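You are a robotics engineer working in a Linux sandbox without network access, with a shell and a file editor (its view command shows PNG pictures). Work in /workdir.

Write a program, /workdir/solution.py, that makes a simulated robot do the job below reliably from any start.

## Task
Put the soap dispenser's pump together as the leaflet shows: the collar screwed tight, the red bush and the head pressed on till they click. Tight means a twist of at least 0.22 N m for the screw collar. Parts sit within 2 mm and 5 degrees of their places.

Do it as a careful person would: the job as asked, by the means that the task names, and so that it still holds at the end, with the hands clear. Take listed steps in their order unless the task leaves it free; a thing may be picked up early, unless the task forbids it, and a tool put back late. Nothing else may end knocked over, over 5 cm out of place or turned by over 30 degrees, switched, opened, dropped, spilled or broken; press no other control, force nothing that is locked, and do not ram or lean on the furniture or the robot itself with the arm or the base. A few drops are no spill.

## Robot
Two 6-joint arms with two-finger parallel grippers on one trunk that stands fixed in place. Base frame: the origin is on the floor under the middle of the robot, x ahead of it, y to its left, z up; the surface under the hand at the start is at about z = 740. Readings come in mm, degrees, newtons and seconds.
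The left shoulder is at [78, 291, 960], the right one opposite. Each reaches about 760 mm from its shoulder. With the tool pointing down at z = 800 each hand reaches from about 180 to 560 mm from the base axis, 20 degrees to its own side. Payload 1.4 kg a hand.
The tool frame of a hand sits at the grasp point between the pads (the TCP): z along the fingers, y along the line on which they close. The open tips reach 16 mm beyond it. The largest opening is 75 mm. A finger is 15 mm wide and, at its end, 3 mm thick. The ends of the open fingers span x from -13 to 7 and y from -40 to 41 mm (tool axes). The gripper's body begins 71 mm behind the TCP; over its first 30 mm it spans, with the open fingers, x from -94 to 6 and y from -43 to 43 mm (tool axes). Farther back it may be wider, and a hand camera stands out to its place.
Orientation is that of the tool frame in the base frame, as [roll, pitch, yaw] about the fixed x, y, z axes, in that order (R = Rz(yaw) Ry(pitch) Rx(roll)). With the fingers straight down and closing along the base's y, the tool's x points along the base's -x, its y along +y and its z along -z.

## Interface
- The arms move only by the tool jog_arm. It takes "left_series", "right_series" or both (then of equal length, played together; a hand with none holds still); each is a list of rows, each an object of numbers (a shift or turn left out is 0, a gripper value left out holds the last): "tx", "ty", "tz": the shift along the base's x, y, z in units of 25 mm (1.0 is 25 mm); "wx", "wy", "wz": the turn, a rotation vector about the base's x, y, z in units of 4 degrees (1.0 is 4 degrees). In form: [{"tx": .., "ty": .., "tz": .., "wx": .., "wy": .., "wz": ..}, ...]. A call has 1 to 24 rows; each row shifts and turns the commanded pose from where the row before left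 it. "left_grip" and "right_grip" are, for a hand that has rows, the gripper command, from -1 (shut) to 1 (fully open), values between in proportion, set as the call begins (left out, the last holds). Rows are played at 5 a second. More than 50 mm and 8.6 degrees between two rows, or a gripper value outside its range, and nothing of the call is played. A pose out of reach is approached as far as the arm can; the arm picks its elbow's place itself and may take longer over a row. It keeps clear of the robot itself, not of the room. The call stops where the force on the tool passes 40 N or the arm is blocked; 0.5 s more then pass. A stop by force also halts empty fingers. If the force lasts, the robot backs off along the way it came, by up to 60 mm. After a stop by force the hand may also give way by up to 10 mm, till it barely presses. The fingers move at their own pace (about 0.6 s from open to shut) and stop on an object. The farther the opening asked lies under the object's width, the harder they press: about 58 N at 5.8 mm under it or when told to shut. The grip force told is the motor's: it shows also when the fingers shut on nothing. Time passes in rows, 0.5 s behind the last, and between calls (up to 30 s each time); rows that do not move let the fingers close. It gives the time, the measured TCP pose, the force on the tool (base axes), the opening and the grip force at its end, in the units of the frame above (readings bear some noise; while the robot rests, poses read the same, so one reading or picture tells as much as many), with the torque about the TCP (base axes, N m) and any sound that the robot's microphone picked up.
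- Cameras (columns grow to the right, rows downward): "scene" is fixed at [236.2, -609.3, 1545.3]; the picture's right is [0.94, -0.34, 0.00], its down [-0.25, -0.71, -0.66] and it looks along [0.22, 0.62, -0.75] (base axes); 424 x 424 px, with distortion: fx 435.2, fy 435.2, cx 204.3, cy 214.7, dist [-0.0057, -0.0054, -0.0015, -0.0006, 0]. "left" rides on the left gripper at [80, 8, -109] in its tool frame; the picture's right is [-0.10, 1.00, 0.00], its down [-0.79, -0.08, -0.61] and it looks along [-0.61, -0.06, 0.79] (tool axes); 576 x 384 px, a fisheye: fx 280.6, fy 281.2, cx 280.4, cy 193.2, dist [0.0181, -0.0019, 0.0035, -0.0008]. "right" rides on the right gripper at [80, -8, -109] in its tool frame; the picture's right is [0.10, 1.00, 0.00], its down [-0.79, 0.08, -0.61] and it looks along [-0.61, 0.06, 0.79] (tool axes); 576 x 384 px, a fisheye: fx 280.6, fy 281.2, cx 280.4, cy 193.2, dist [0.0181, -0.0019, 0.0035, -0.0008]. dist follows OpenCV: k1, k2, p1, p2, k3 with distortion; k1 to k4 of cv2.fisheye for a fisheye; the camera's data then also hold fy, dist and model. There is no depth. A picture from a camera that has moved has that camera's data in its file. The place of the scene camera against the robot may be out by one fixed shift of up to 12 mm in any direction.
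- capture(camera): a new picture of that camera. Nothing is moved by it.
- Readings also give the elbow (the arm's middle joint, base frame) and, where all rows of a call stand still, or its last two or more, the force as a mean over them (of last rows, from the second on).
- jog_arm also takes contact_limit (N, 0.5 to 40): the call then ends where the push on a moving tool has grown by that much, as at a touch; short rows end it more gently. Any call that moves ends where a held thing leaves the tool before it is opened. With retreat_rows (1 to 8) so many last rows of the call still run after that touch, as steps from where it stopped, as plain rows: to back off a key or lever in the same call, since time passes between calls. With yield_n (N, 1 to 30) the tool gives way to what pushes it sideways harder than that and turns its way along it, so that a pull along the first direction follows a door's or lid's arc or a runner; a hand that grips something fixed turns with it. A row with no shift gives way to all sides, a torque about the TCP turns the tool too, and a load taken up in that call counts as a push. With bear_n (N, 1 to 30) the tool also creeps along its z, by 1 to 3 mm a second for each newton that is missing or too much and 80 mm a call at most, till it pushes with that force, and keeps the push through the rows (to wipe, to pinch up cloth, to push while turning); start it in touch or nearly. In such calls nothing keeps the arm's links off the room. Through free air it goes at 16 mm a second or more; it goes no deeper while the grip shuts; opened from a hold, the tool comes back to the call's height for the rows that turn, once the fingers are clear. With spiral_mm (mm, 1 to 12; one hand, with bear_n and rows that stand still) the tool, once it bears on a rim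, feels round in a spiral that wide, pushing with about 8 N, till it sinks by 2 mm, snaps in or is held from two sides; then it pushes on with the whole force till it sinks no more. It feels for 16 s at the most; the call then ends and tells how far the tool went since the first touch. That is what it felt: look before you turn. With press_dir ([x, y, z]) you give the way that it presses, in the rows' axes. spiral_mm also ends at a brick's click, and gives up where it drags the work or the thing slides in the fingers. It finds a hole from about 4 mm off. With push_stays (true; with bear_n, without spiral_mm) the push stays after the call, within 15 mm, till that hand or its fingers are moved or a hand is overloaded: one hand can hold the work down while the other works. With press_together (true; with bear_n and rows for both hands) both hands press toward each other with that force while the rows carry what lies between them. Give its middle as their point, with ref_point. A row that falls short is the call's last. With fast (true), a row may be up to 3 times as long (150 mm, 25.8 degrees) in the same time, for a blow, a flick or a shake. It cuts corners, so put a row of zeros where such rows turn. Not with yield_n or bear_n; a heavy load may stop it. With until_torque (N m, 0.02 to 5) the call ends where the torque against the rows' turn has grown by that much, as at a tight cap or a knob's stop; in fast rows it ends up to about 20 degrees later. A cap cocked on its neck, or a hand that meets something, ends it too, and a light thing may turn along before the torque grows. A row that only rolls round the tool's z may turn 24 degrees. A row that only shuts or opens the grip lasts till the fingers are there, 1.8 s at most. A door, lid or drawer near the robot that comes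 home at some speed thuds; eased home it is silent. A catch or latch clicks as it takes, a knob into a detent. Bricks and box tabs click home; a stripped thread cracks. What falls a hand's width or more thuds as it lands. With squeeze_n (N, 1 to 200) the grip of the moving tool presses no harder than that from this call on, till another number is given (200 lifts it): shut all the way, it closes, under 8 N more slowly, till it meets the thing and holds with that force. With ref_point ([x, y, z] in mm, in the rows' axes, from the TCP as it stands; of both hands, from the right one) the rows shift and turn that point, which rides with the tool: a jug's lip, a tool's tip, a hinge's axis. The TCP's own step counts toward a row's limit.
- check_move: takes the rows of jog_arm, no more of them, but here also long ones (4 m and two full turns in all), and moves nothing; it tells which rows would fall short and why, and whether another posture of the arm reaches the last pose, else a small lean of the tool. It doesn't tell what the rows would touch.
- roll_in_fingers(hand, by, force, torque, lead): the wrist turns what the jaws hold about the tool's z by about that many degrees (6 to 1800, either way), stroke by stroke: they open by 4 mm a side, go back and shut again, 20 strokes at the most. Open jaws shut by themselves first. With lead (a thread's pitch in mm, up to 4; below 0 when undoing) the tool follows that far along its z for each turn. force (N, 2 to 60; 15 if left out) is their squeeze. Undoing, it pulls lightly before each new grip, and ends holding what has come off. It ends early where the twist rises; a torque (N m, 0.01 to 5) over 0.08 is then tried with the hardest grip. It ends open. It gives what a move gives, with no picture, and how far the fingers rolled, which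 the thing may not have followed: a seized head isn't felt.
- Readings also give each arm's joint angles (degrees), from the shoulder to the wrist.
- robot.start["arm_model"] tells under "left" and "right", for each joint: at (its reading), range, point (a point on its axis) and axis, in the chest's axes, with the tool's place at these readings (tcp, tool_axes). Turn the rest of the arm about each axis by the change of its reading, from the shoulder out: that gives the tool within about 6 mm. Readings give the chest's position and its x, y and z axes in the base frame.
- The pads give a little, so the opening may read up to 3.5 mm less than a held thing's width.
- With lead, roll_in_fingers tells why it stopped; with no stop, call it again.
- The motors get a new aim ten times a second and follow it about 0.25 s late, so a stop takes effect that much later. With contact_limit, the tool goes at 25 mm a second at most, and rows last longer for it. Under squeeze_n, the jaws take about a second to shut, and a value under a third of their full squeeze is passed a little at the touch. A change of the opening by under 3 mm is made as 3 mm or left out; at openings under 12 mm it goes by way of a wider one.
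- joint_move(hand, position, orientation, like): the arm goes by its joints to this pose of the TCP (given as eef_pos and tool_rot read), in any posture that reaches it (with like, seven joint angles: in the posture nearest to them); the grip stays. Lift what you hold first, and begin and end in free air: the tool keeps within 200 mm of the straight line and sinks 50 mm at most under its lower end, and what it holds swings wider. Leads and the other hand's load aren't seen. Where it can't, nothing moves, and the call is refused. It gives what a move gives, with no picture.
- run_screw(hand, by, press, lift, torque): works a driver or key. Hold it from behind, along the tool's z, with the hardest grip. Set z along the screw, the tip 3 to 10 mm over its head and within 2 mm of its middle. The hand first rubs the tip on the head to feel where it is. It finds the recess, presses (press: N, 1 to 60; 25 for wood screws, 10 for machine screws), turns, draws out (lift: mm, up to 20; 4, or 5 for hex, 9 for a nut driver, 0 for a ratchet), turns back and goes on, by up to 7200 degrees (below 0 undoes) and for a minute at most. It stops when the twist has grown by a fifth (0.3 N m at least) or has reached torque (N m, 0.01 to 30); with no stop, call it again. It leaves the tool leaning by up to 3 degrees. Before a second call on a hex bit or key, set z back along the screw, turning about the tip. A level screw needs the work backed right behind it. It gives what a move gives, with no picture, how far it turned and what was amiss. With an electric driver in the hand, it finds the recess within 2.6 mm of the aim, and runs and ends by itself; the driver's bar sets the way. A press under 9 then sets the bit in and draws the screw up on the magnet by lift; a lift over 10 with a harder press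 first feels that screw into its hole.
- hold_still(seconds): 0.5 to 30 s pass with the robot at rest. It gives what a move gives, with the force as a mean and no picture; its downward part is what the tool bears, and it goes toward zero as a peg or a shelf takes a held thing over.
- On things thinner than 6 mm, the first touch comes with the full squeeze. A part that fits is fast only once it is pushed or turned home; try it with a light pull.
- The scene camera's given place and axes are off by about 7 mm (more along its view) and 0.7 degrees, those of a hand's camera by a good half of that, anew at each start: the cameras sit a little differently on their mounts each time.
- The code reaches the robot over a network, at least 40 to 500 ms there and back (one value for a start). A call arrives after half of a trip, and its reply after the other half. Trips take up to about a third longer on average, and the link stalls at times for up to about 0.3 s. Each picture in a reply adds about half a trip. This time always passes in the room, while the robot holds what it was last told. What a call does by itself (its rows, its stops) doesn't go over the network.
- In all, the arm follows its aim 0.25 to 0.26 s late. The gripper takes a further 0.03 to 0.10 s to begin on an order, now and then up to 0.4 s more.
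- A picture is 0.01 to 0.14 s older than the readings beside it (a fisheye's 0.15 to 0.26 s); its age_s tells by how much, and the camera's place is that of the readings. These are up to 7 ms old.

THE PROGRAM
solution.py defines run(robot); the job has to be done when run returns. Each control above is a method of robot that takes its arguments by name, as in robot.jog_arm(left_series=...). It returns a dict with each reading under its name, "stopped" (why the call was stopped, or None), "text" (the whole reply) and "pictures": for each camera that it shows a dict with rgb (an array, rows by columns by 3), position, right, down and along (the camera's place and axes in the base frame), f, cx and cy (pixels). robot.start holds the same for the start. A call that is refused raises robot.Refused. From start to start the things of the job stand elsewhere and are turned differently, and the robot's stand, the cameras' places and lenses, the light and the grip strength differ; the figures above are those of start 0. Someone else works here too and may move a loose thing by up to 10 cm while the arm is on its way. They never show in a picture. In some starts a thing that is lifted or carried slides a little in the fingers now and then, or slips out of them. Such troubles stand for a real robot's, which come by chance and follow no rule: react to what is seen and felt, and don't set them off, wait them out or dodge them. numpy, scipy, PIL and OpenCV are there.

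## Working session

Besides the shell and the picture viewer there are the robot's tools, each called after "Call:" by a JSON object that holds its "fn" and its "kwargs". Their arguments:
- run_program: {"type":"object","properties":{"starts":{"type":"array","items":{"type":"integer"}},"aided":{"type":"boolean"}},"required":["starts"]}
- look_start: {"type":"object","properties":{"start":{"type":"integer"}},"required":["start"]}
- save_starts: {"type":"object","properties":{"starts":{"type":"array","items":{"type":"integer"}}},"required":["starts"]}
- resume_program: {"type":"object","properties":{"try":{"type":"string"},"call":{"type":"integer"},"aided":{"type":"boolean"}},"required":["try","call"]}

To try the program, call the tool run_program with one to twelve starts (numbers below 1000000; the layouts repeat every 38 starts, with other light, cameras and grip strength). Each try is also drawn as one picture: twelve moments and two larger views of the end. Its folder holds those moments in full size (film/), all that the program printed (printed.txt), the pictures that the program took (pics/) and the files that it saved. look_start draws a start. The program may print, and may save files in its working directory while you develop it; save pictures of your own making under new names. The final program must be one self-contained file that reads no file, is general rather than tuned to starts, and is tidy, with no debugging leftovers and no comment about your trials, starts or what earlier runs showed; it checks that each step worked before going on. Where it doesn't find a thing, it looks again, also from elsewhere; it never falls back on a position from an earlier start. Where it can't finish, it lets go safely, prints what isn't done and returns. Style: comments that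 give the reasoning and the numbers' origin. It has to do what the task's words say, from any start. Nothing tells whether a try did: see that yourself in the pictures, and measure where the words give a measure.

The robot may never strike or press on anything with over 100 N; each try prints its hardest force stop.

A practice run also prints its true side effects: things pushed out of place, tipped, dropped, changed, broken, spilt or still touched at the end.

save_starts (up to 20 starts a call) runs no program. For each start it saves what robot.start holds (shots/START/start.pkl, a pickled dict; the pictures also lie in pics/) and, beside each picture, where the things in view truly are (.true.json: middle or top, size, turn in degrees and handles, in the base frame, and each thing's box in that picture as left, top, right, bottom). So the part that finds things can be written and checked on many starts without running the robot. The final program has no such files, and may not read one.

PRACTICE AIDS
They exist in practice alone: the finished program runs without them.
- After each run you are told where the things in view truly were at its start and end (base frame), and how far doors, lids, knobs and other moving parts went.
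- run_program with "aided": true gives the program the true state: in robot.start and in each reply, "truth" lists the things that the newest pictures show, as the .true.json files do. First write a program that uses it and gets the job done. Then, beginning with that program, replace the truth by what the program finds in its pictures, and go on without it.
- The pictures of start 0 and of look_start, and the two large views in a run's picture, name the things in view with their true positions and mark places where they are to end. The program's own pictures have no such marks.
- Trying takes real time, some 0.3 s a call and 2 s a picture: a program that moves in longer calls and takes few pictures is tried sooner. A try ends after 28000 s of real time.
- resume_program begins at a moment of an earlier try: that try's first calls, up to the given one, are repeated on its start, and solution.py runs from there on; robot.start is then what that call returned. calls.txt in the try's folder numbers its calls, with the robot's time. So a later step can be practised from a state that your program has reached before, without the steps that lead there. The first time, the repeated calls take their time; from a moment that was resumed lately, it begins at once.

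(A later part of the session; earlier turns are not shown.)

```bash
cd /workdir && cat tmp/c2.py && cat dev_hooks.py && cat dev_run.py && cat dev_drop.py && cat build.py
```

```text
exec(open('/workdir/tmp/sv.py').read())
np.set_printoptions(suppress=True,precision=1,linewidth=220)
trusted=lambda rows: (rows[:, 2] > -44) & on_rim(rows) & (np.abs(rows[:, 2] + 12.9) > 0.01)
runs=sorted(glob.glob('/workdir/runs/056*')+glob.glob('/workdir/runs/05[124]*'))[::-1][int(sys.argv[1])::2]
for d in runs:
    b,arms,views,truth=survey_of(d)
    for a in arms:
        out=[]
        for v in [v for v in views if v.arm is a]:
            bb=Belief(SHAPES); seen=bb.fixed(np.eye(4)).seen_from(bb.own(a.side+' mount'))
            f=Fit(v,gripper(75.0),seen.T,bb.doubt(seen),trusted=trusted)
            out.append('%.2f/%.2f:%4.1f'%(f.share,f.closeness(),gap(MOUNTS[a.side],inverse(f.T))[2]))
        print(d[-12:].replace('_start',':').ljust(8)[-8:],a.side[0],'%4.1f'%gap(MOUNTS[a.side],b.values[a.side+' mount'])[2],' '.join(out))


# ---------------------------------------------------------------- development hooks
import os, pickle, time, sys
np.set_printoptions(suppress=True, linewidth=200, precision=2)
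LOG = open('log.txt', 'w', buffering=1)
def log(*a): print(*a, file=LOG)
NAMES={'soap dispenser':'bottle','seal ring':'ring','pump barrel':'barrel','dip tube':'tube','valve ball':'ball','pump spring':'spring','pump piston':'piston','guide bush':'bush','screw collar':'collar','pump head':'head','leaflet':'leaflet'}
def tname(t): return NAMES.get(t['name']) or {320:'long',256:'short'}.get(int(t['size'][0]),t['name'])
HALF=dict(bottle=71,ring=5,barrel=40,tube=35,ball=6,spring=18,piston=33.5,bush=7.5,collar=11.4,head=13,long=37,short=31,leaflet=133)
def tpose(t):
    n=tname(t); T=pose([*t['centre'][:2],t['foot_top_z'][0]],turn(t['yaw']*EZ))
    if n=='head': T=T@pose([0,13,0],turn(-90*EZ))
    if n=='leaflet': T=T@pose([0,-96,0],turn(90*EZ))
    return T
class Spy:
    def __init__(s,robot): s.robot=robot; s.start=robot.start; s.Refused=robot.Refused; s.calls=0; s.truth={}; s.pics=0; s.t0=time.time(); s.take(robot.start)
    def take(s,r):
        for t in r.get('truth') or []: s.truth[tname(t)]=t
    def __getattr__(s,n):
        def call(**k):
            if s.calls>BUDGET[0]: raise SystemError('call budget')
            r=getattr(s.robot,n)(**k); s.calls+=1; s.take(r)
            if n=='capture': s.pics+=1; s.last_pic=r['pictures'][k['camera']]
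            odd=' / '.join(l for l in r['text'].split('\n') if l and not l.startswith(('left_','right_','chest','t:','truth','head pan','left joints','right joints')))
            if n!='capture' and (r.get('stopped') or odd): log('   !',s.calls,n,r.get('stopped'),'|',odd[:400])
            return r
        return call
BUDGET=[2500]; SPY=[None]; SHOTS=[]
def picture(view,marks,tag,crop=25,size=420):
    im=(255*np.clip(view.rgb[:,:,::-1]/200,0,1)**.75).astype(np.uint8); lo=np.zeros(2,int)
    marks=[m for m in marks if len(m[0])]
    if crop is not None and marks:
        U=np.vstack([m[0] for m in marks if m[2]] or [m[0] for m in marks]); lo=np.maximum(U.min(0)-crop,0).astype(int); hi=(U.max(0)+crop).astype(int); im=im[lo[1]:hi[1],lo[0]:hi[0]]
    z=size/max(im.shape[:2]); im=cv2.resize(im,None,fx=z,fy=z,interpolation=cv2.INTER_CUBIC)
    for U,c,_ in marks:
        for u in (U-lo+.5)*z-.5: cv2.circle(im,(int(round(u[0])),int(round(u[1]))),0,c,-1)
    im=np.ascontiguousarray(im[::-1,::-1]); cv2.putText(im,tag,(2,12),cv2.FONT_HERSHEY_SIMPLEX,.42,(0,255,255),1,cv2.LINE_AA)
    os.makedirs('ov',exist_ok=True); cv2.imwrite('ov/%03d.jpg'%SPY[0].pics,im,[cv2.IMWRITE_JPEG_QUALITY,92])
_fit_thing=fit_thing; _look=look; MARKS=[]
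def fit_thing(arm,view,name,noise=0.0):
    seen,f=_fit_thing(arm,view,name,noise); ok=f.count>0
    log('      fit',name+'*'*(np.ndim(noise)>0),f.count,'share %.2f surprise %.1f'%(f.share,f.surprise),gap(seen.T,f.T))
    if ok and MARKS is not None:
        u=f.outline.project(f.T)[0]; main=name not in('long','short','leaflet','bottle')
        MARKS.extend([(u[f.found>.5],(0,255,0),main),(u[f.found<=.5],(0,0,255),main)])
    return seen,f
def look(arm,names,view=None,steady=()):
    view=view or arm.photo(); MARKS.clear(); arm.__dict__.setdefault('last_seen',None); b=arm.belief
    log('   look #%d'%SPY[0].pics,arm.side,'call',SPY[0].calls)
    r=_look(arm,names,view,steady); picture(view,MARKS,'%d %s %s'%(SPY[0].pics,arm.side,','.join(names)))
    pickle.dump(dict(grey=arm.grey,side=arm.side,names=names,camera=b.camera(arm.side).T,things={n:b.at(n) for n in SHAPES if b.chain(n)[-1]},tools={a.side:(a.tool,a.opening) for a in (arm,arm.other)},truth=dict(SPY[0].truth)),open('ov/%03d.pkl'%SPY[0].pics,'wb'))
    return r
def compare(b,names):
    for n in names:
        t=SPY[0].truth.get(n)
        if t and b.chain(n)[-1]:
            T=b.at(n); log('      %-7s belief'%n,carry(T,[13*(n=='head'),0,HALF[n]]),'tilt %.1f'%angle(T[:3,2],EZ),'sd',np.sqrt(np.diag(b.doubt(b.where(n))))[:3],'truth',t['centre'],t['tilt'],t['foot_top_z'])

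_play=Arm.play; FL=open('forces.txt','w',buffering=1)
def play(self,aims,opening=None,**o):
    r=_play(self,aims,opening,**o)
    if not r: print(self.side,*np.r_[self.aim,self.q,self.sag(self.q)+np.zeros(6),self.force,self.reply[self.side+'_moment']].round(3),file=FL)
    return r
Arm.play=play

import traceback, base64, zlib
def checkpoint(arms,tag):
    b=arms[0].belief
    pickle.dump(dict(b=b.__dict__,tag=tag,calls=SPY[0].calls,pics=SPY[0].pics,truth=SPY[0].truth,
        arms=[{k:v for k,v in a.__dict__.items() if k not in('robot','belief','other','reply')} for a in arms]),open('ck_%s.pkl'%tag,'wb'))
    log('CHECKPOINT',tag,'call',SPY[0].calls,'real %.0f cpu %.0f'%(time.time()-SPY[0].t0,time.process_time()))
def restore(arms):
    robot=SPY[0]; b=arms[0].belief
    d=min([pickle.loads(zlib.decompress(base64.b64decode(c))) for c in CK],key=lambda d:sum(np.abs(d['b']['motors'][s]-b.motors[s]).sum() for s in SIDES))
    robot.calls,robot.pics=d['calls'],d['pics']; robot.truth={**d['truth'],**robot.truth}; b.__dict__.update(d['b'])
    for a,s in zip(arms,d['arms']): a.__dict__.update({'missed':[],**s})
    WAIT[0]=d['tag']
WAIT=[None]; STOP=[None]
_get_bearings,_persist,_run,_locate,_seated=get_bearings,persist,run,locate,seated
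def get_bearings(arms):
    if CK: restore(arms)
    else: _get_bearings(arms); compare(arms[0].belief,list(SHAPES))
    return True
def persist(arms,step,*details):
    tag=details[0] if step is put_in else {screw:'screw',place_bottle:'bottle',get_bearings:None}[step]
    if tag and sys._getframe(1).f_code.co_name=='run':
        if WAIT[0] not in (None,tag): return
        WAIT[0]=None; checkpoint(arms,tag)
        if tag==STOP[0]: raise SystemError('stop at '+tag)
    _persist(arms,step,*details)
def locate(arms,name):
    _locate(arms,name); compare(arms[0].belief,[name])
def seated(arms,name):
    r=_seated(arms,name); log('SEATED',name,r); compare(arms[0].belief,[name,'bottle']); return r
def run(robot):
    SPY[0]=Spy(robot)
    try: _run(SPY[0])
    except Exception: log(traceback.format_exc()); print('FAILED',traceback.format_exc()[-160:])
    log('time',time.time()-SPY[0].t0,'calls',SPY[0].calls,'cpu',time.process_time())

_insert=insert; RND=np.random.default_rng(); DROPS={n:int(RND.uniform()<(.3 if n=='ball' else .6)) for n in SEATS}; DROPS['ring']=2
def insert(arm):
    name=arm.load; b=arm.belief
    if DROPS[name]>0:
        DROPS[name]-=1; S=SEATS[name]
        R=choose_heading(arm,on_axis(b,'bottle',S.free),S.above-S.free,[name,'bottle'])
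        goal=arm.motors_for(upright_at(arm,R,on_axis(b,'bottle',S.above))); make_way(arm,goal[None]); path=route(arm,goal)
        if path is not None:
            fine=[q for a,c in zip([arm.q,*path],path) for q in ramp_to(a,c,10)]
            arm.follow(fine[:max(1,int(RND.uniform(0,0.85)*len(fine)))])
        log('DROP',name,b.at(name)[:3,3])
        arm.fingers(arm.width+12); arm.play([arm.aim]*3); arm.fingers(0,12)
        raise Trouble('DROP '+name)
    _insert(arm)
import sys,glob,base64,zlib,pickle
s=''.join(open(f).read() for f in sorted(glob.glob('/workdir/src/*.py')))+('\nCK=[]\n' if sys.argv[1:] else '')
for f in sys.argv[1:]:
    if f.endswith('.pkl'):
        raw=open(f,'rb').read(); s+='\nCK.append(%r)\n'%base64.b64encode(zlib.compress(raw)); print(f,'resume at call',pickle.loads(raw)['calls'])
    else: s+=open(f).read()
open('/workdir/solution.py','w').write(s); compile(s,'solution.py','exec'); print(len(s.split('\n')),'lines')
```

```bash
cd /workdir && cat src/d_view.py src/e_belief.py && cat tmp/sv.py
```

```text
# ======================================================================================
# Pictures, and fitting a known shape to one.
# ======================================================================================

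# Colours as the hand cameras see them beside the grey table: hue, its play, and the least
# saturation; for the pale and dark ones, the range of brightness (the table has 100).
HUES = {'crimson': (1, 4, 0.55), 'orange': (10.5, 4, 0.55), 'wood': (33, 5, 0.35),
        'yellow': (45.5, 4.5, 0.35), 'teal': (184, 14, 0.22), 'blue': (223, 12, 0.4)}
GREYS = {'green': (30, 300), 'white': (28, 300), 'grey': (25, 70), 'black': (1, 48)}


def ramp(x, zero, one):
    return np.clip((x - zero) / (one - zero), 0, 1)


def disc(size):
    return cv2.getStructuringElement(cv2.MORPH_ELLIPSE, (size, size))


class View:
    """A hand camera's picture, scaled so that the grey table reads 100 in every channel."""

    def __init__(self, picture, table_grey):
        self.rgb = (picture['rgb'] * (100 / np.asarray(table_grey))).astype(np.float32)
        self.focal = np.array([picture['f'], picture['fy']])
        self.centre = np.array([picture['cx'], picture['cy']])
        self.bend = np.r_[np.asarray(picture['dist'])[::-1], 1]
        self.soft = cv2.GaussianBlur(self.rgb, (0, 0), 0.8)
        self.light = self.rgb.mean(2)
        self.chroma = (self.rgb @ np.exp(2j * np.pi * np.arange(3) / 3) / (self.light + 8)).astype(np.complex64)
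        self.maps = {}

    def pixel(self, points):
        off = norm(points[..., :2]) + 1e-9
        theta = np.arctan2(off, points[..., 2])
        scale = theta * np.polyval(self.bend, theta ** 2) / off
        return self.centre + self.focal * points[..., :2] * scale[..., None]

    def ray(self, pixels):
        m = (np.asarray(pixels, float) - self.centre) / self.focal
        theta = bent = norm(m) + 1e-9
        for _ in range(5):
            theta = bent / np.polyval(self.bend, theta ** 2)
        return np.concatenate([m * (np.sin(theta) / bent)[..., None], np.cos(theta)[..., None]], -1)

    def shows(self, pixels, border=4):
        """Inside the frame and the lens's circle."""
        size = np.array(self.rgb.shape[1::-1])
        return (((pixels > border) & (pixels < size - 1 - border)).all(-1)
                & (norm(pixels - self.centre) < 285 - border))

    def wires(self):
        """The spring mirrors its surroundings and has no colour of its own.  This gives a view
        that is bright wherever the picture is full of lines under five pixels wide."""
        if 'wires' not in self.maps:
            light = np.log(self.soft.mean(2) + 25)
            thin = cv2.morphologyEx(light, cv2.MORPH_CLOSE, disc(5)) - cv2.morphologyEx(light, cv2.MORPH_OPEN, disc(5))
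            busy = cv2.GaussianBlur(cv2.morphologyEx(ramp(thin, 0.02, 0.07), cv2.MORPH_CLOSE, disc(7)), (0, 0), 1.0)
            view = self.maps['wires'] = copy.copy(self)
            view.rgb = view.soft = np.dstack([40 * busy] * 3)
            view.maps = {'steel': busy, 'wires': view}
        return self.maps['wires']

    def likeness(self, colour):
        """For each pixel, 0 to 1: how well it matches a colour, in light or in shade."""
        if colour not in self.maps:
            strength = np.abs(self.chroma)
            if colour in HUES:
                hue, play, least = HUES[colour]
                turned = self.chroma * np.exp(-1j * np.radians(hue))
                like = (ramp(turned.real, 0.55 * least, least)
                        * ramp(np.abs(np.angle(turned, deg=True)), 1.7 * play, play))
            else:
                # Warm and cool light shift greys along the hue of 38 degrees; green lies across that.
                green = (self.chroma * np.exp(-1j * np.radians(128))).real
                dark, bright = GREYS[colour]
                like = (ramp(self.light, 0.7 * dark, dark) * ramp(self.light, 1.3 * bright, bright)
                        * ramp(strength, 0.35, 0.22)
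                        * (ramp(green, 0.03, 0.07) if colour == 'green' else ramp(green, 0.1, 0.06)))
            self.maps[colour] = like.astype(np.float32)
        return self.maps[colour]


def sample(image, pixels, how=cv2.INTER_LINEAR):
    return cv2.remap(image, pixels.astype(np.float32), None, how, borderMode=cv2.BORDER_REPLICATE)


def square(steps):
    return np.stack(np.meshgrid(steps, steps, indexing='ij'), -1).reshape(-1, 2)


def on_rim(rows):
    return norm(rows[:, OUTWARD]) > 0


class Outline:
    """The points of a body's outline that a view shows, about `spacing` pixels apart.
    T is the body's pose and `others` lists (solids, pose), all in the camera's frame.
    `trusted` picks the rows of the outline to use."""

    def __init__(self, view, solids, T, others=(), spacing=2.0, trusted=None):
        eye = inverse(T)[:3, 3]
        parts = [solid.outline(eye) for solid in solids]
        rows = np.vstack(parts)
        colours = np.repeat([solid.colour for solid in solids], [len(part) for part in parts])
        P = carry(T, rows[:, PLACE])
        length = rows[:, LENGTH] * norm(np.cross(rows[:, ALONG] @ T[:3, :3].T, unit(P)))
        covered = np.cumsum(length / norm(P) * view.focal[0] * (1 if trusted is None else trusted(rows)))
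        self.spacing = max(spacing, covered[-1] * spacing / 1200)       # long outlines are thinned
        keep = np.diff((covered / self.spacing).astype(int), prepend=0) > 0
        keep[keep] = ~hidden(P[keep], np.zeros(3), [(solids, T)])
        self.whole = keep.sum()
        keep[keep] = view.shows(view.pixel(P[keep])) & ~hidden(P[keep], np.zeros(3), others)
        self.view, self.rows, self.colours = view, rows[keep], colours[keep]
        self.on_rim = on_rim(self.rows)
        self.count = keep.sum()

    def project(self, T):
        """Pixels, their normals (out of the body), and how a nudge of T moves them that way."""
        view, local, R = self.view, self.rows[:, PLACE], T[:3, :3]
        P = carry(T, local)
        pixels = view.pixel(P)
        J = np.stack([view.pixel(P + 1e-3 * axis) - pixels for axis in R.T], -1) * 1e3
        along = unit(np.einsum('nij,nj->ni', J, self.rows[:, ALONG]))
        normals = along[:, ::-1] * [1, -1]
        outward = np.einsum('nij,nj->ni', J, self.rows[:, OUTWARD])
        normals *= np.where(np.sum(normals * outward, 1) < 0, -1, 1)[:, None]
        by_shift = np.einsum('ni,nij->nj', normals, J)
        return pixels, normals, np.c_[by_shift, np.radians(np.cross(local, by_shift))]

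    def likeness(self, pixels):
        """How well the pixels (one row per point) match the colour of each point's solid."""
        out = np.zeros(pixels.shape[:2], np.float32)
        for colour in set(self.colours):
            mine = self.colours == colour
            out[mine] = sample(self.view.likeness(colour), pixels[mine])
        return out

    def edges(self, pixels, normals, reach):
        """Edges in the picture across each point: their offsets, and how much each looks like ours."""
        t = np.arange(-reach - 2, reach + 2.1, 0.5)
        line = pixels[:, None] + normals[:, None] * t[:, None]
        aside = (normals[:, ::-1] * [-1, 1])[:, None]
        rgb = sum(sample(self.view.rgb, line + k * aside, cv2.INTER_CUBIC) for k in (-1, 0, 1)) / 3
        step = norm(rgb[:, 2:] - rgb[:, :-2])
        before, here, after = step[:, 2:-4], step[:, 3:-3], step[:, 4:-2]
        offsets = t[4:-4] + 0.25 * np.clip((before - after) / np.minimum(before - 2 * here + after, -1e-6), -1, 1)
        like = self.likeness(line)
        colour = np.where(self.on_rim[:, None], like[:, :-8], np.minimum(like[:, :-8], like[:, 8:]))
        # Grain gives steps of up to 4 per pixel; a step of 8 counts half.
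        worth = ((here >= before) & (here > after)) * here ** 2 / (here ** 2 + 8 ** 2)
        return offsets, worth * (0.1 + 0.9 * colour)

    def match(self, pixels, normals, shifts, reach=1.2, each=False):
        """For each shift in the picture, how well the outline then lies on edges of its colour,
        give or take `reach` pixels."""
        at, n = pixels[:, None] + shifts, normals[:, None]
        aside = n[..., ::-1] * [-1, 1]
        soft = self.view.soft
        across, along = (norm(sample(soft, at + reach * d) - sample(soft, at - reach * d)) for d in (n, aside))
        colour = 0.1 + 0.9 * self.likeness(at - max(reach, 2) * n)
        score = np.maximum(across - along, 0) / (across + 12) * colour
        return score if each else score.mean(0)

    def search(self, T, reach):
        """The best shift within `reach` pixels."""
        stride = 1 if reach < 14 else 2
        shifts = square(np.arange(-(reach // stride), reach // stride + 1) * stride)
        score = self.match(*self.project(T)[:2], shifts) * (1 - 0.15 * (norm(shifts) / reach) ** 2)
        return shifts[score.argmax()]


def misfit(solid, points, eye):
    """How far errors of the model, blur and shading may lead a fit astray, as a covariance in the
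    body's own axes.  A round body is symmetric about the plane through its axis and the eye, so
    they mostly act within that plane."""
    if not isinstance(solid, Round):
        return spread(0.15, 0.15, 0.15, 0.1, 0.1, 0.1)
    middle = points[:, 2].mean() * EZ
    sight = eye - middle
    side, none = unit(np.cross(EZ, sight)), np.zeros(3)
    modes = np.array([np.r_[0.35 * EZ, none], np.r_[0.012 * sight, none], np.r_[none, 1.0 * side],
                      np.r_[0.1 * side, none], np.r_[none, 0.3 * unit(sight)]]) @ adjoint(pose(middle)).T
    return modes.T @ modes


def discounted(info, pull, slack):
    """A measurement's information and pull, if it bears a further error of covariance `slack`."""
    discount = np.linalg.inv(np.eye(6) + info @ slack)
    return discount @ info, discount @ pull


class Fit:
    """A body's pose in a view, from a guess with covariance `doubt` (in the body's own axes).

    It holds the pose T; what the picture alone says of the nudge from the guess (`info`, `pull`,
    as Belief.learn takes them); the `count` of outline points in sight; the `share` of them that
    lie on an edge; and the `surprise`, in standard deviations, of the pose found."""

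    # Blur and shading move all edges of a body alike, which no number of points averages out:
    # by about this many pixels sideways, downward and out of the body.
    COMMON = np.array([0.15, 0.15, 0.5])
    # The spring's outline is lost in any clutter behind it, and the pale bottle's on the table.
    # So fewer of their points are found, and these less exactly.
    USUAL, COARSE = {'steel': 0.5, 'green': 0.85}, {'steel': 2.5, 'green': 2.0}

    def __init__(self, view, solids, guess, doubt, others=(), trusted=None):
        self.T, self.share, self.count, self.surprise = guess, 0.0, 0, np.inf
        coarse = self.COARSE.get(solids[0].colour, 1)
        if solids[0].colour == 'steel':
            view, trusted = view.wires(), on_rim
        outline = Outline(view, solids, guess, others, 4.0, trusted)
        if outline.count < 4:
            return
        slack = misfit(solids[0], outline.rows[:, PLACE], inverse(guess)[:3, 3]) * coarse ** 2
        doubt = doubt + slack + spread(0.05, 0.05, 0.05, 0.05, 0.05, 0.05)
        prior = np.linalg.inv(doubt)
        _, normals, J = outline.project(guess)
        play = np.sqrt(np.sum(J @ doubt * J, 1).max())
        if play > 1.2:
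            shift = outline.search(guess, int(min(3 * play + 1, 40)))
            left = np.linalg.inv(J.T @ J + prior)
            self.T = nudge(guess, left @ J.T @ (normals @ shift))
            bend = J - normals @ np.linalg.lstsq(normals, J, rcond=None)[0]
            play = np.sqrt(np.sum(bend @ doubt * bend, 1).mean())
        start = np.clip(1.5 * play, 1.2, 5)
        # Each point is drawn to the edges near it; `blur` says how near, and shrinks.
        blurs = [*np.geomspace(start, 0.7, 3 + int(2 * start)), 0.7, 0.7]
        for k, blur in enumerate(blurs):
            if k % 3 == 0:
                outline = Outline(view, solids, self.T, others, 2.0, trusted)
                if outline.count < 8:
                    return
            pixels, normals, J = outline.project(self.T)
            offsets, worth = outline.edges(pixels, normals, int(2 * blur + 2))
            worth = worth * np.exp(-0.5 * (offsets / blur) ** 2)
            total = worth.sum(1)
            self.found = total / (total + 0.15)
            misses = np.sum(worth * offsets, 1) / (total + 1e-9) + J @ gap(guess, self.T)
            A = np.c_[J, normals, outline.on_rim]
            weighed = A.T * self.found / (0.5 * coarse) ** 2
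            H, g = weighed @ A, weighed @ misses
            # Till the last round the outline has to stay on the edges, so they get no common shift.
            common = self.COMMON * (coarse if k == len(blurs) - 1 else 0.01)
            drop = H[:6, 6:] @ np.linalg.inv(H[6:, 6:] + np.diag(common ** -2))
            self.info, self.pull = H[:6, :6] - drop @ H[6:, :6], g[:6] - drop @ g[6:]
            step = np.linalg.solve(self.info + prior, self.pull)
            self.T = nudge(guess, step)
        self.info, self.pull = discounted(self.info, self.pull, slack)
        self.outline, self.count = outline, outline.count
        self.share = np.average(self.found > 0.5, weights=0.2 + outline.on_rim) / self.USUAL.get(solids[0].colour, 1)
        self.surprise = np.sqrt(step @ prior @ step)

    def closeness(self):
        pixels, normals, _ = self.outline.project(self.T)
        rim = self.outline.on_rim
        return np.average(self.outline.match(pixels, normals, np.zeros((1, 2)), each=True)[:, 0], weights=0.01 + rim)


# ======================================================================================
# The arms' build, and the belief about where everything truly is.
# ======================================================================================

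TABLE = 740.0
SIDES = ('left', 'right')
SHOULDERS = {'left': (60, 300, 960), 'right': (60, -300, 960)}
# From robot.start['arm_model']: for each joint the offset that leads to it, its axis and its
# built-in bend.  The joints are base, shoulder, elbow, wrist pitch, wrist yaw and roll.
LINKS = [((0, 0, 0), 2, 0), ((20, 0, 0), 1, 0), ((0, 0, 264), 1, -13.76),
         ((0, 0, 252.24), 1, 13.76), ((0, 0, 74), 0, 0), ((0, 0, 0), 2, 0)]
TOOL = pose((44, 0, 166.3))
# The joints' ranges, less a few degrees; the elbow is also kept off its straight position.
RANGES = np.array([(-140, 140), (-80, 110), (42, 168), (-84, 84), (-84, 84), (-113, 113)])
MOUNTS = {'left': pose((80, 8, -109), turn((-28.50, -31.35, 91.73))),
          'right': pose((80, -8, -109), turn((-30.61, -27.72, 81.03)))}
# Half the slack between each motor and its link, measured with the hand cameras.
SLACK = np.array([0.11, 0.025, 0.0, 0.03, 0.085, 0.03])


def links(q):
    """The frames behind the six joints and the tool's frame, from the arm's base.  q may be a stack."""
    T, frames = np.eye(4), []
    for j, (offset, axis, bend) in enumerate(LINKS):
        a, u, v = np.radians(q[..., j] + bend), (axis + 1) % 3, (axis + 2) % 3
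        step = np.zeros(q.shape[:-1] + (4, 4)) + pose(offset)
        step[..., u, u] = step[..., v, v] = np.cos(a)
        step[..., v, u], step[..., u, v] = np.sin(a), -np.sin(a)
        T = T @ step
        frames.append(T)
    return np.stack(frames + [T @ TOOL], -3)


def joints_for(T):
    """The joint angles for tool poses given from the arm's base; NaN where out of reach."""
    R = T[..., :3, :3]
    x, y, z = np.moveaxis(T[..., :3, 3] - R @ TOOL[:3, 3], -1, 0)
    base = np.arctan2(y, x)
    c, s = np.cos(base)[..., None], np.sin(base)[..., None]
    ahead, aside = c * R[..., 0, :] + s * R[..., 1, :], c * R[..., 1, :] - s * R[..., 0, :]
    dip = np.arctan2(ahead[..., 2], R[..., 2, 2]) % (2 * np.pi)
    upper, fore, wrist = (LINKS[j][0][2] for j in (2, 3, 4))
    r, z = np.hypot(x, y) - LINKS[1][0][0] - wrist * np.sin(dip), z - wrist * np.cos(dip)
    cosine = (r * r + z * z - upper ** 2 - fore ** 2) / (2 * upper * fore)
    elbow = np.arccos(np.where(np.abs(cosine) < 1, cosine, np.nan))
    shoulder = np.arctan2(r, z) - np.arctan2(fore * np.sin(elbow), upper + fore * np.cos(elbow))
    q = [base, shoulder, elbow, dip - shoulder - elbow, -np.arcsin(np.clip(aside[..., 2], -1, 1)),
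         np.arctan2(aside[..., 0], aside[..., 1])]
    return np.degrees(np.stack(q, -1)) - [bend for _, _, bend in LINKS]


def adjoint(T):
    """Turns a nudge of the frame T into the same motion as a nudge of the frame T is given in."""
    A = np.kron(np.eye(2), T[:3, :3])
    A[:3, 3:] = np.radians(np.cross(T[:3, 3], T[:3, :3].T).T)
    return A


def joint_levers(q):
    """The nudge of the tool for one degree of each joint."""
    frames = links(q)
    back = inverse(frames[6])
    return np.array([adjoint(back @ frames[j])[:, 3 + LINKS[j][1]] for j in range(6)]).T


def error_terms(q):
    """How an arm's 16 joint errors add to its motors' angles: six fixed offsets, the droop of the
    four loaded joints (as the sine of their link's lean), and six that wander as the arm moves."""
    lean = np.radians(np.cumsum(q[..., 1:4], -1))
    A = np.zeros(q.shape + (16,)) + np.c_[np.eye(6), np.zeros((6, 4)), np.eye(6)]
    A[..., [1, 2, 3], [6, 7, 8]] = np.sin(lean)
    A[..., 4, 9] = -np.sin(np.radians(q[..., 4])) * np.cos(lean[..., 2])
    return A


def spread(*deviations):
    return np.diag(np.square(np.array(deviations, float)))


class Known:
    """A pose T, and by J how it is nudged by an error in each number of the belief."""

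    def __init__(self, T, J):
        self.T, self.J = T, J

    def __matmul__(self, other):
        if isinstance(other, Known):
            return Known(self.T @ other.T, adjoint(inverse(other.T)) @ self.J + other.J)
        return Known(self.T @ other, adjoint(inverse(other)) @ self.J)

    def seen_from(self, other):
        return Known(inverse(other.T), -adjoint(other.T) @ other.J) @ self


class Belief:
    """One Kalman filter over the arms' errors, the cameras' mounts and the things' poses.

    The readings are several millimetres and degrees off, and the parts fit within one; so every
    picture is used to learn the arms along with the things.  A thing's pose is kept in the frame
    that it moves with: the room's, a hand's or another thing's."""

    WANDER = np.array([0.07, 0.05, 0.05, 0.08, 0.08, 0.08])     # what the model leaves unexplained

    def __init__(self, things):
        names = [side + what for side in SIDES for what in (' base', ' mount', ' joints')] + list(things)
        ends = np.cumsum([16 if name.endswith('joints') else 6 for name in names])
        self.slots = {name: slice(a, b) for name, a, b in zip(names, np.r_[0, ends], ends)}
        self.cov = np.zeros((ends[-1], ends[-1]))
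        self.values, self.frames = {}, {}
        self.motors, self.slack = {}, {side: np.zeros(6) for side in SIDES}
        # The deviations are those of the arms and mounts from one setting-up to the next.
        for side in SIDES:
            self.put(side + ' base', pose(SHOULDERS[side]), spread(8, 5, 4, 0.4, 0.9, 0.4))
            self.put(side + ' mount', MOUNTS[side], spread(2.5, 2.5, 5, 0.35, 0.35, 0.35))
            slot = self.slots[side + ' joints']
            self.values[side + ' joints'] = np.r_[np.zeros(6), 0.2, 0.1, 0.3, 0.3, np.zeros(6)]
            self.cov[slot, slot] = spread(0.8, 0.8, 0.8, 2.5, 2.5, 2.5, 0.4, 0.4, 0.4, 0.4, *self.WANDER)

    def fixed(self, T):
        return Known(T, np.zeros((6, len(self.cov))))

    def own(self, name):
        return Known(self.values[name], np.eye(len(self.cov))[self.slots[name]])

    def put(self, name, known, noise, frame='room'):
        """Sets a pose (plain or Known) within a frame, with added noise in its own axes."""
        known, slot = known if isinstance(known, Known) else self.fixed(known), self.slots[name]
        across = known.J @ self.cov
        within = across @ known.J.T + noise
        self.cov[slot], self.cov[:, slot] = across, across.T
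        self.cov[slot, slot] = within
        self.values[name], self.frames[name] = known.T, frame

    def attach(self, name, frame, noise):
        self.put(name, self.where(name).seen_from(self.where(frame)), noise, frame)

    def loosen(self, name, noise):
        self.cov[self.slots[name], self.slots[name]] += noise

    def forget(self, name):
        self.values.pop(name, None)
        self.frames.pop(name, None)

    def chain(self, name):
        """A thing's name, then those of the frames that it moves with; the last is None if it is lost."""
        return [name] if name in (*SIDES, 'room', None) else [name, *self.chain(self.frames.get(name))]

    def true_joints(self, side, q):
        return q + error_terms(q) @ self.values[side + ' joints']

    def where(self, name):
        """The Known pose in the room of a thing, or of a hand's tool."""
        if name == 'room':
            return self.fixed(np.eye(4))
        if name not in SIDES:
            return self.where(self.frames[name]) @ self.own(name)
        q = self.true_joints(name, self.motors[name]) + self.slack[name]
        arm = self.fixed(links(q)[6])
        arm.J[:, self.slots[name + ' joints']] = joint_levers(q) @ error_terms(self.motors[name])
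        return self.own(name + ' base') @ arm

    def at(self, name):
        """The same as a plain pose."""
        if name == 'room':
            return np.eye(4)
        if name not in SIDES:
            return self.at(self.frames[name]) @ self.values[name]
        return self.values[name + ' base'] @ links(self.true_joints(name, self.motors[name]) + self.slack[name])[6]

    def camera(self, side):
        return self.where(side) @ self.own(side + ' mount')

    def doubt(self, known):
        return known.J @ self.cov @ known.J.T

    def learn(self, known, info, pull):
        """Takes in a measured nudge of a Known pose, as its information and information * nudge."""
        gain = self.cov @ known.J.T @ np.linalg.inv(np.eye(6) + info @ self.doubt(known))
        step = gain @ pull
        self.cov = self.cov - gain @ info @ known.J @ self.cov
        self.cov = (self.cov + self.cov.T) / 2
        for name, value in self.values.items():
            mine = step[self.slots[name]]
            self.values[name] = nudge(value, mine) if value.ndim == 2 else value + mine

    def move(self, side, q):
        """Takes in the motors' new angles.  The links trail them by the slack."""
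        change = q - self.motors.get(side, q)
        slack = np.clip(self.slack[side] - change, -SLACK, SLACK)
        self.shake(side, 1 - np.exp(-norm(change) / 25), 0.3 * np.abs(slack - self.slack[side]))
        self.motors[side], self.slack[side] = q, slack

    def shake(self, side, share, extra=0.0):
        """Forgets a share of the arm's wandering errors."""
        end = self.slots[side + ' joints'].stop
        slot, kept = slice(end - 6, end), 1 - share
        self.values[side + ' joints'][-6:] *= kept
        self.cov[slot] *= kept
        self.cov[:, slot] *= kept
        self.cov[slot, slot] += np.diag((1 - kept ** 2) * self.WANDER ** 2 + extra ** 2)
"survey views of a finished run, with the belief as it was after get_bearings"
import sys; sys.path.insert(0,'/workdir')
import numpy as np, tools_dev, pickle, cv2, itertools, json, glob, os, time, types
np.set_printoptions(suppress=True,precision=1,linewidth=200)
tools_dev.load(globals()); exec(open('/workdir/tools_replay.py').read())
log=lambda *a:0
def survey_of(d):
    ck=pickle.load(open(d+'/ck_bottle.pkl','rb')); b=Belief(SHAPES); b.__dict__.update(ck['b']); arms=[]
    for s in ck['arms']:
        a=Arm.__new__(Arm); a.__dict__.update({'missed':[],**s}); a.belief=b; arms.append(a)
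    arms[0].other,arms[1].other=arms[1],arms[0]
    pics=sorted([f for f in glob.glob(d+'/pics/*.png') if not os.path.basename(f).startswith('000')],key=lambda f:int(os.path.basename(f).split('_')[0]))[2*(int(d.split('runs/')[1][:3])>54):][:12]
    views=[]; keep=dict(b.motors)
    for k,f in enumerate(pics):
        a=arms[k//6]; m=(1,-1)[k//6]; x,y,z,h,p=SURVEY[k%6]
        b.motors[a.side]=joints_for(pose(np.subtract((x,m*y,z),SHOULDERS[a.side]),hand_turn(m*h,p))); b.motors[a.other.side]=HOME[a.other.side]
        pic=json.load(open(f[:-4]+'.json')); pic['rgb']=cv2.imread(f)[:,:,::-1].copy(); views.append(a.develop(pic))
    b.motors.update(keep)
    return b,arms,views,ck['truth']
```

```bash
cd /workdir && cat src/i_find.py
```

```text
# ======================================================================================
# Finding things.  Pictures from several places are laid over each other as a map seen from
# above: what really is at the map's height adds up, and the leaflet's drawings, the arms'
# shadows and the background do not.
# ======================================================================================

CELL = 3.0
MAP = np.stack(np.meshgrid(np.arange(170, 800, CELL), np.arange(-660, 660, CELL), indexing='ij'), -1)
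BOARDS = ('long', 'short')
# Where the left hand takes its pictures of the table (x, y, z, heading, pitch); the right mirrors it.
SURVEY = [(300, 300, 1040, 0, 12), (250, 390, 1000, 30, 0), (400, 430, 1000, -50, 20),
          (410, 280, 1030, 0, 15), (420, 130, 1020, -25, 15), (300, 120, 1020, -15, 3)]
HOLDERS = {'tube': (128, 0, 0), 'piston': (64, 0, 0)}


def camera_of(view):
    arm = view.arm
    return arm.frames(view.q)[6] @ arm.belief.values[arm.side + ' mount']


def bodies_in(view, skip):
    """The hands and the known things, as (solids, pose) in the camera's frame."""
    belief, back = view.arm.belief, inverse(camera_of(view))
    own, other = view.hands
    return [(own, inverse(belief.values[view.arm.side + ' mount']))] + [
        (solids, back @ T) for solids, T in [other, *standing(belief, skip)]]


def uncovered(view, bodies):
    """A mask of the pixels that show none of the bodies.  Of a board's top only the rim counts."""
    mask = np.ones(view.light.shape, np.uint8)
    for solids, T in bodies:
        for solid in solids:
            points = carry(T, solid.edges[0][::3])
            points = points[unit(points)[:, 2] > 0.2]
            pixels = view.pixel(points).astype(np.int32)
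            if solid.colour == 'wood' and isinstance(solid, Block):
                mask[tuple(pixels[view.shows(pixels)].T[::-1])] = 0
            elif len(points):
                cv2.fillConvexPoly(mask, cv2.convexHull(pixels), 0)
    return cv2.erode(mask, disc(7))


def ground(belief, spots, skip=()):
    """The height of the table, or of a board, at each (x, y)."""
    points = np.insert(spots, 2, TABLE + 6, -1)
    on = [SHAPES[name][0].distance(carry(inverse(belief.at(name)), points)) < 0
          for name in BOARDS if name in belief.values and name not in skip]
    return TABLE + 12 * np.any(on, 0) + 0 * points[..., 2]


def chart(views, colour, height, skip=()):
    """How much each cell of the map, at a height above the ground, looks like a colour."""
    cells = np.dstack([MAP, ground(views[0].arm.belief, MAP) + height])
    total, weights = 0, 1e-6
    for view in views:
        points = carry(inverse(camera_of(view)), cells)
        pixels = view.pixel(points)
        free = view.shows(pixels) * sample(uncovered(view, bodies_in(view, skip)), pixels)
        if colour == 'steel':
            like = sample(view.wires().likeness(colour), pixels)
        else:
            like = sample(view.likeness(colour), pixels)
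        if colour in ('white', 'grey'):
            # These differ from the table only by being lighter or darker than what is round them.
            light = sample(np.log(view.soft.mean(2) + 10), pixels) * (1 if colour == 'white' else -1)
            like = like * ramp(cv2.morphologyEx(light, cv2.MORPH_TOPHAT, disc(13)), 0.03, 0.25)
        weight = free * (400 / norm(points)) ** 2
        total, weights = total + weight * like, weights + weight
    return (total / (weights + 0.3)).astype(np.float32)


def find_slab(picture, length, width):
    """The pose on the table in which a rectangle stands out best from a map, and its contrast."""
    coarse = cv2.blur(picture, (2, 2))[::2, ::2]
    offsets = np.stack(np.meshgrid(*[np.arange(-41, 42) * 2 * CELL] * 2, indexing='ij'), -1)
    best = (-np.inf,)
    for yaw in range(0, 180, 3):
        R = turn(yaw * EZ)
        beyond = (np.abs(offsets @ R[:2, :2]) - (length / 2, width / 2)).max(-1)
        inside, border = beyond < 0, (beyond >= 0) & (beyond < 24)
        score = cv2.filter2D(coarse, -1, inside / inside.sum() - border / border.sum(), borderType=cv2.BORDER_REPLICATE)
        if score.max() > best[0]:
            best = score.max(), pose(np.r_[MAP[::2, ::2].reshape(-1, 2)[score.argmax()], TABLE], R)
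    return best[::-1]


def rough_fit(view, name):
    """A fit of a board with a long reach: each point of its outline is drawn to the best step from
    wood to no wood within 30 pixels.  Teaches the belief, and returns (points that were
    already within 5 pixels, points in sight)."""
    belief = view.arm.belief
    belief.move(view.arm.side, view.q)
    seen, bodies = belief.where(name).seen_from(belief.camera(view.arm.side)), bodies_in(view, BOARDS)
    outline = Outline(view, SHAPES[name][:1], seen.T, bodies, 4.0, on_rim)
    if outline.count < 20:
        return 0, 0
    pixels, normals, J = outline.project(seen.T)
    t = np.arange(-36, 37)
    line = pixels[:, None] + normals[:, None] * t[:, None]
    wood = outline.likeness(line)
    bare = (1 - wood) * view.shows(line) * sample(uncovered(view, bodies), line)
    step = (cv2.blur(wood, (7, 1))[:, 3:-9] * cv2.blur(bare, (7, 1))[:, 9:-3]) * (1 - np.abs(t[6:-6]) / 100)
    misses, found = t[6:-6][step.argmax(1)], step.max(1) > 0.35
    slack = spread(5, 5, 5, 1.5, 1.5, 1.5)
    prior, left = np.linalg.inv(belief.doubt(seen) + slack), 0 * misses
    for scale in (16, 8, 4, 4):
        weighed = J.T * found / (1 + (left / scale) ** 2) ** 2 / 6 ** 2
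        left = misses - J @ np.linalg.solve(weighed @ J + prior, weighed @ misses)
    belief.learn(seen, *discounted(weighed @ J, weighed @ misses, slack))
    return np.sum(found & (np.abs(misses) < 5)), outline.count


def find_boards(arms, views):
    """Finds the two boards, and learns the arms' errors from how the pictures show them."""
    belief, now = arms[0].belief, [arm.q for arm in arms]
    wood, slabs = chart(views, 'wood', 12), []
    for _ in BOARDS:
        T, contrast = find_slab(wood, 290, 88)
        if contrast < 0.2:
            raise Trouble('the drying boards are not to be found')
        wood *= SHAPES['long'][0].distance(carry(inverse(T), np.insert(MAP, 2, TABLE + 6, -1))) > 15
        slabs.append(T)

    # Which board is which shows in its length.  The first fits start far off, so each round
    # hands on its poses, but not its trust in them.
    blank, trials = copy.deepcopy((belief.values, belief.cov)), []
    for order in (slabs, slabs[::-1]):
        belief.values = copy.deepcopy(blank[0])
        for _ in range(4):
            belief.cov = blank[1].copy()
            for name, T in zip(BOARDS, order):
                belief.put(name, belief.values.get(name, T), spread(25, 25, 0.1, 0.1, 0.1, 3))
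            share = np.divide(*np.sum([rough_fit(view, name) for view in views for name in BOARDS], 0))
        log('rough', share)
        trials.append((share, belief.values, belief.cov))
    _, belief.values, belief.cov = max(trials, key=lambda trial: trial[0])

    def support(name, T):
        belief.put(name, T, 0)
        share = refine(nearest(views, T.T[:3, 3], 5), name, T.T, spread(2, 2, 2, 0.5, 0.5, 0.5))[1]
        log('support', name, share)
        return share

    def calibrate(mm):
        slack = spread(*[mm] * 3, *[mm / 4] * 3)
        for view in views:
            belief.move(view.arm.side, view.q)
            for name in BOARDS:
                seen, fit = fit_thing(view.arm, view, name, slack)
                if fit.count > 60 and fit.share > 0.7 and fit.surprise < 4:
                    belief.learn(seen, *discounted(fit.info, fit.pull, slack))

    # Which way round each lies shows in its pegs.
    for name in BOARDS:
        half = pose(R=turn(180 * EZ))
        if support(name, belief.own(name)) > support(name, belief.own(name) @ half):
            belief.put(name, belief.own(name) @ half, 0)
    calibrate(2)
    calibrate(0.5)
    for arm, q in zip(arms, now):
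        belief.move(arm.side, q)


def nearest(views, point, count):
    """The views that show a point from the least distance."""
    rated = []
    for view in views:
        local = carry(inverse(camera_of(view)), [point])
        if view.shows(view.pixel(local), 15)[0] and not hidden(local, np.zeros(3), bodies_in(view, SHAPES))[0]:
            rated.append((norm(local[0]), view))
    return [view for _, view in sorted(rated, key=lambda pair: pair[0])[:count]]


def lowest(name, T):
    """The lowest point of a thing, in its own frame."""
    points = np.vstack([solid.edges[0] for solid in SHAPES[name]])
    return points[np.argmin(points @ T[2, :3])]


def floors_near(belief, name, *spots):
    """The heights that a thing near the spots may rest on: it may overhang a board's edge."""
    return np.unique(ground(belief, np.vstack([spot + square([-12, 0, 12]) for spot in spots]), [name]))


def resting(belief, name, T):
    """As a measurement (information, pull): a thing's lowest point is on the table or a board."""
    point = lowest(name, T)
    low, middle = carry(T, [point, SHAPES[name][0].middle])
    H = np.r_[T[2, :3], np.radians(np.cross(point, T[2, :3]))] / 0.5
    return np.outer(H, H), H * min(floors_near(belief, name, low[:2], middle[:2]) - low[2], key=abs) / 0.5


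def refine(views, name, T, doubt):
    """Fits a resting thing's pose to several views together.  Each camera's place counts as known
    to a millimetre or so.  Returns the pose, the share of its outline that is found, and how
    closely the outline lies on edges of its colour."""
    slack, prior, guess = spread(1, 1, 1, 0.3, 0.3, 0.3), np.linalg.inv(doubt), T
    scenes = [(view, inverse(camera_of(view)), bodies_in(view, [name])) for view in views]
    for stage in range(4):
        fits = [Fit(view, SHAPES[name], back @ T, doubt + slack, bodies) for view, back, bodies in scenes]
        terms = [discounted(fit.info, fit.pull, slack) for fit in fits if fit.share > 0.45]
        if not terms:
            return T, 0, 0
        info, pull = map(sum, zip(*terms, *[resting(views[0].arm.belief, name, T)] * (stage > 0)))
        doubt = np.linalg.inv(info + prior)
        T = nudge(T, doubt @ (pull - prior @ gap(guess, T)))
    count = sum(fit.count for fit in fits) + 10
    return T, *np.sum([(fit.share * fit.count, fit.closeness() * fit.count) for fit in fits if fit.count], 0) / count


def best_fit(refined):
    return max(refined, key=lambda entry: entry[1] + 2 * entry[2])[:2]


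def find_leaflet(views):
    """Its print is full of thin lines, like the spring.  The map shows them behind its lower edge,
    but the bottle's label does too, so only the outline tells where the leaflet ends."""
    T = find_slab(chart(views, 'steel', 0), 420, 60)[0]
    T = T @ pose(R=turn((90 if T[0, 1] > 0 else -90) * EZ)) @ pose(-30 * EX)
    near = nearest(views, T[:3, 3], 6)
    return best_fit(refine(near, 'leaflet', T @ pose(aside * EY), spread(5, 15, 0.1, 0.1, 0.1, 2))
                    for aside in range(-160, 161, 40))[0]


def attitudes(name):
    """The ways in which a part may lie, as one list of rotations for each tilt.  They are some 30
    degrees apart; long parts cannot lean, but need finer steps round the vertical."""
    if name in ('ring', 'bush', 'collar', 'head'):
        leans = [(tilt, max(1, round(12 * np.sin(np.radians(tilt))))) for tilt in range(0, 181, 30)]
    else:
        leans = [(0, 1)] + [(87, 24)] * (name != 'ball') + [(180, 1)] * (name == 'barrel')
    return [[turn(360 * k / count * EZ) @ turn(tilt * EY) @ turn(spin * EZ) for k in range(count)
             for spin in range(0, 360, 360 if name != 'head' else 24 if count > 1 else 12)] for tilt, count in leans]


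def middle_of(name):
    return (max(solid.high for solid in SHAPES[name] if isinstance(solid, Round)) / 2) * EZ


def spots_of(views, name, skip):
    """Where the map shows a part's colour, at the height of its middle as it stands or lies; and
    where it was before, or else its holder on the long board."""
    belief, solid, peaks = views[0].arm.belief, SHAPES[name][name == 'bottle'], []
    for height in (solid.middle[2], solid.radius)[:1 + (solid.middle[2] > 15)]:
        picture = cv2.GaussianBlur(chart(views, solid.colour, height, skip), (0, 0), 0.7 * solid.radius / CELL)
        tops = picture == cv2.dilate(picture, disc(11))
        peaks += zip(picture[tops], MAP[tops])
    spots = ([carry(belief.at(name), middle_of(name))[:2]] if name in belief.values else
             [carry(belief.at('long'), HOLDERS[name])[:2]] if name in HOLDERS else [])
    for strength, spot in sorted(peaks, key=lambda peak: -peak[0])[:4]:
        if strength > 0.5 * max(peak[0] for peak in peaks) and all(norm(spot - other) > 12 for other in spots):
            spots.append(spot)
    return spots


def likeliest(views, name, turns, spot):
    """Of the rotations, resting on the table or a board near a spot, the pose whose outline fits
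    the views best.  Each view in turn weeds out two thirds."""
    solids, middle, floors = SHAPES[name], middle_of(name), floors_near(views[0].arm.belief, name, spot)
    reach = 8 + middle[2] / 3
    shifts = np.array([(x, y, z) for x, y in square(np.linspace(-reach, reach, 13)) for z in floors - floors[-1]])
    poses = [pose(np.r_[spot, 0] - R @ middle, R) for R in turns]
    rated = [[shifted(T, (floors[-1] - carry(T, lowest(name, T))[2]) * EZ), 0 * shifts[:, 0], 10] for T in poses]
    for view in views:
        back, bodies = inverse(camera_of(view)), bodies_in(view, [name])
        for entry in rated:
            T, centre = back @ entry[0], carry(entry[0], middle)
            outline = Outline(view.wires() if name == 'spring' else view, solids, T, bodies, 4.0, on_rim)
            if outline.count > 3:
                moves = view.pixel(carry(back, centre + shifts)) - view.pixel(carry(back, centre))
                entry[1] += outline.count * outline.match(*outline.project(T)[:2], moves, 2.0)
                entry[2] += outline.count
        rated = sorted(rated, key=lambda entry: -entry[1].max() / entry[2])[:max(4, len(rated) // 3)]
    T, score, count = rated[0]
    return score.max() / count, shifted(T, shifts[score.argmax()])


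def recognise(views, name):
    """The pose in which a part fits the views best, and the share of its outline found there."""
    belief, middle, colour = views[0].arm.belief, adjoint(pose(middle_of(name))), SHAPES[name][0].colour
    # The map masks other things only where they could be taken for this one.
    skip = [other for other in SEATS if colour in HUES and SHAPES[other][0].colour != colour]
    rated, found = [], [(np.eye(4), 0, 0)]
    for spot in spots_of(views, name, [name, *skip, *BOARDS * (name != 'spring')]):
        near = nearest(views, np.r_[spot, TABLE + 25], 3)
        if near:
            rated += [(*likeliest(near, name, turns, spot), near) for turns in attitudes(name)]
    for score, T, near in rated:
        if score > 0.7 * max(entry[0] for entry in rated):
            lean = 1 if abs(T[2, 2]) > 0.99 else 12
            found.append(refine(near, name, T, middle @ spread(2.5, 2.5, 2.5, lean, lean, 12) @ middle.T))
            log('      try', name, T[:3, 3], '%.2f' % score, angle(T[:3, 2], EZ).round(), '->', angle(found[-1][0][:3, 2], EZ).round(), '%.2f' % found[-1][1], '%.2f' % found[-1][2])
    return best_fit(found)


def lay(belief, name, T):
    """Takes in that a part rests at about this pose.  What stands nearly upright stands quite so,
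    but for the tube, which hangs by its cup, and the piston: these have play in their holders."""
    flat, middle = abs(T[2, 2]) > np.cos(np.radians(6)), adjoint(pose(middle_of(name)))
    belief.put(name, T, middle @ spread(2, 2, 2, *[2 if flat else 5] * 2, 4) @ middle.T)
    if flat and name not in HOLDERS:
        level(belief, name)
    if not (flat and name == 'tube'):
        belief.learn(belief.where(name), *resting(belief, name, belief.at(name)))


def level(belief, name):
    known = belief.where(name)
    R = known.T[:3, :3]
    H = np.c_[np.zeros((2, 3)), R[:2]] / 0.1
    belief.learn(known, H.T @ H, H.T @ turn_vector(swing(R[:, 2], np.sign(R[2, 2]) * EZ))[:2] / 0.1)


def survey(arms, aside=0):
    """Pictures of the whole table, from places that are above anything on it.  `aside` turns them all."""
    views = []
    for arm, mirror in zip(arms, (1, -1)):
        travel(arm.other, HOME[arm.other.side])
        for x, y, z, heading, pitch in SURVEY:
            T = pose(np.subtract((x, mirror * y, z), SHOULDERS[arm.side]), hand_turn(mirror * (heading + aside), pitch))
            travel(arm, joints_for(T), opening=None if arm.load else OPEN)
            views.append(arm.photo())
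            if not arm.load:
                learn_mount(arm, views[-1])
            look(arm, landmarks(arm.belief), views[-1])
    return views


def search(views):
    """Looks for all parts that are missing.  The spring comes last, as any edge resembles it."""
    belief = views[0].arm.belief
    for name in ('bottle', 'barrel', 'collar', 'head', 'ring', 'bush', 'ball', 'tube', 'piston', 'spring'):
        if name not in belief.values:
            T, share = recognise(views, name)
            log('   search', name, '%.2f' % share, T[:3, 3], angle(T[:3, 2], EZ).round())
            if share > 0.6:
                lay(belief, name, T)
            for view in views:
                view.maps.clear()


def close_looks(arms, name, aside):
    """Two near pictures of a thing, from about `aside` degrees to the left and right."""
    belief, views = arms[0].belief, []
    middle = carry(belief.at(name), middle_of(name))
    reach = SHAPES[name][0].radius * 0.7
    points = middle + [(0, 0, 0), *np.c_[square([-reach, reach]), [0] * 4], (0, 0, SHAPES[name][0].extent / 2)]
    if name in HOLDERS and belief.at(name)[2, 2] > 0.9:
        points = points + 32 * EZ * (points[:, 2:] == middle[2])
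    # A thing that leans on a board has some of these points inside the board.
    points[:, 2] = np.maximum(points[:, 2], ground(belief, points[:, :2]) + 3)
    distances = np.array((140, 170, 200, 240)) + (80 if name == 'bottle' else 0)
    able = sorted((arm for arm in arms if not arm.load), key=lambda arm: norm(middle - SHOULDERS[arm.side]))
    for bodies, arm, way in itertools.product((standing(belief, [name]), ()), able, (1, -1)):
        own = bearing(arm, middle)
        q = vantage(arm, points, own + way * np.arange(10, 111, 20), own + way * aside, distances, (30, 40, 50, 65), bodies)
        if q is not None:
            make_way(arm, q[None])
            travel(arm, q, opening=OPEN)
            views.append(arm.photo())
            look(arm, landmarks(belief, name), views[-1])
            if len(views) == 2:
                break
    return views


def locate(arms, name):
    """Makes sure where a thing is on the table, and how it lies."""
    belief = arms[0].belief
    for aside, good in ((35, 0.76), (60, 0.72), (20, 0.68), (45, 0.64), (75, 0.6)):
        if name not in belief.values:
            search(survey(arms, (aside - 35) / 3))
        if name in belief.values:
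            before, views = carry(belief.at(name), middle_of(name)), close_looks(arms, name, aside)
            T, share = recognise(views, name) if views else (None, 0)
            log('   locate', name, len(views), '%.2f' % share)
            if share < 0.55:
                belief.forget(name)
                continue
            lay(belief, name, T)
            if share > good and norm(carry(T, middle_of(name)) - before) < 25:
                look(views[-1].arm, [name], views[-1])
                return
    raise Trouble('the %s is not to be found' % name)
```

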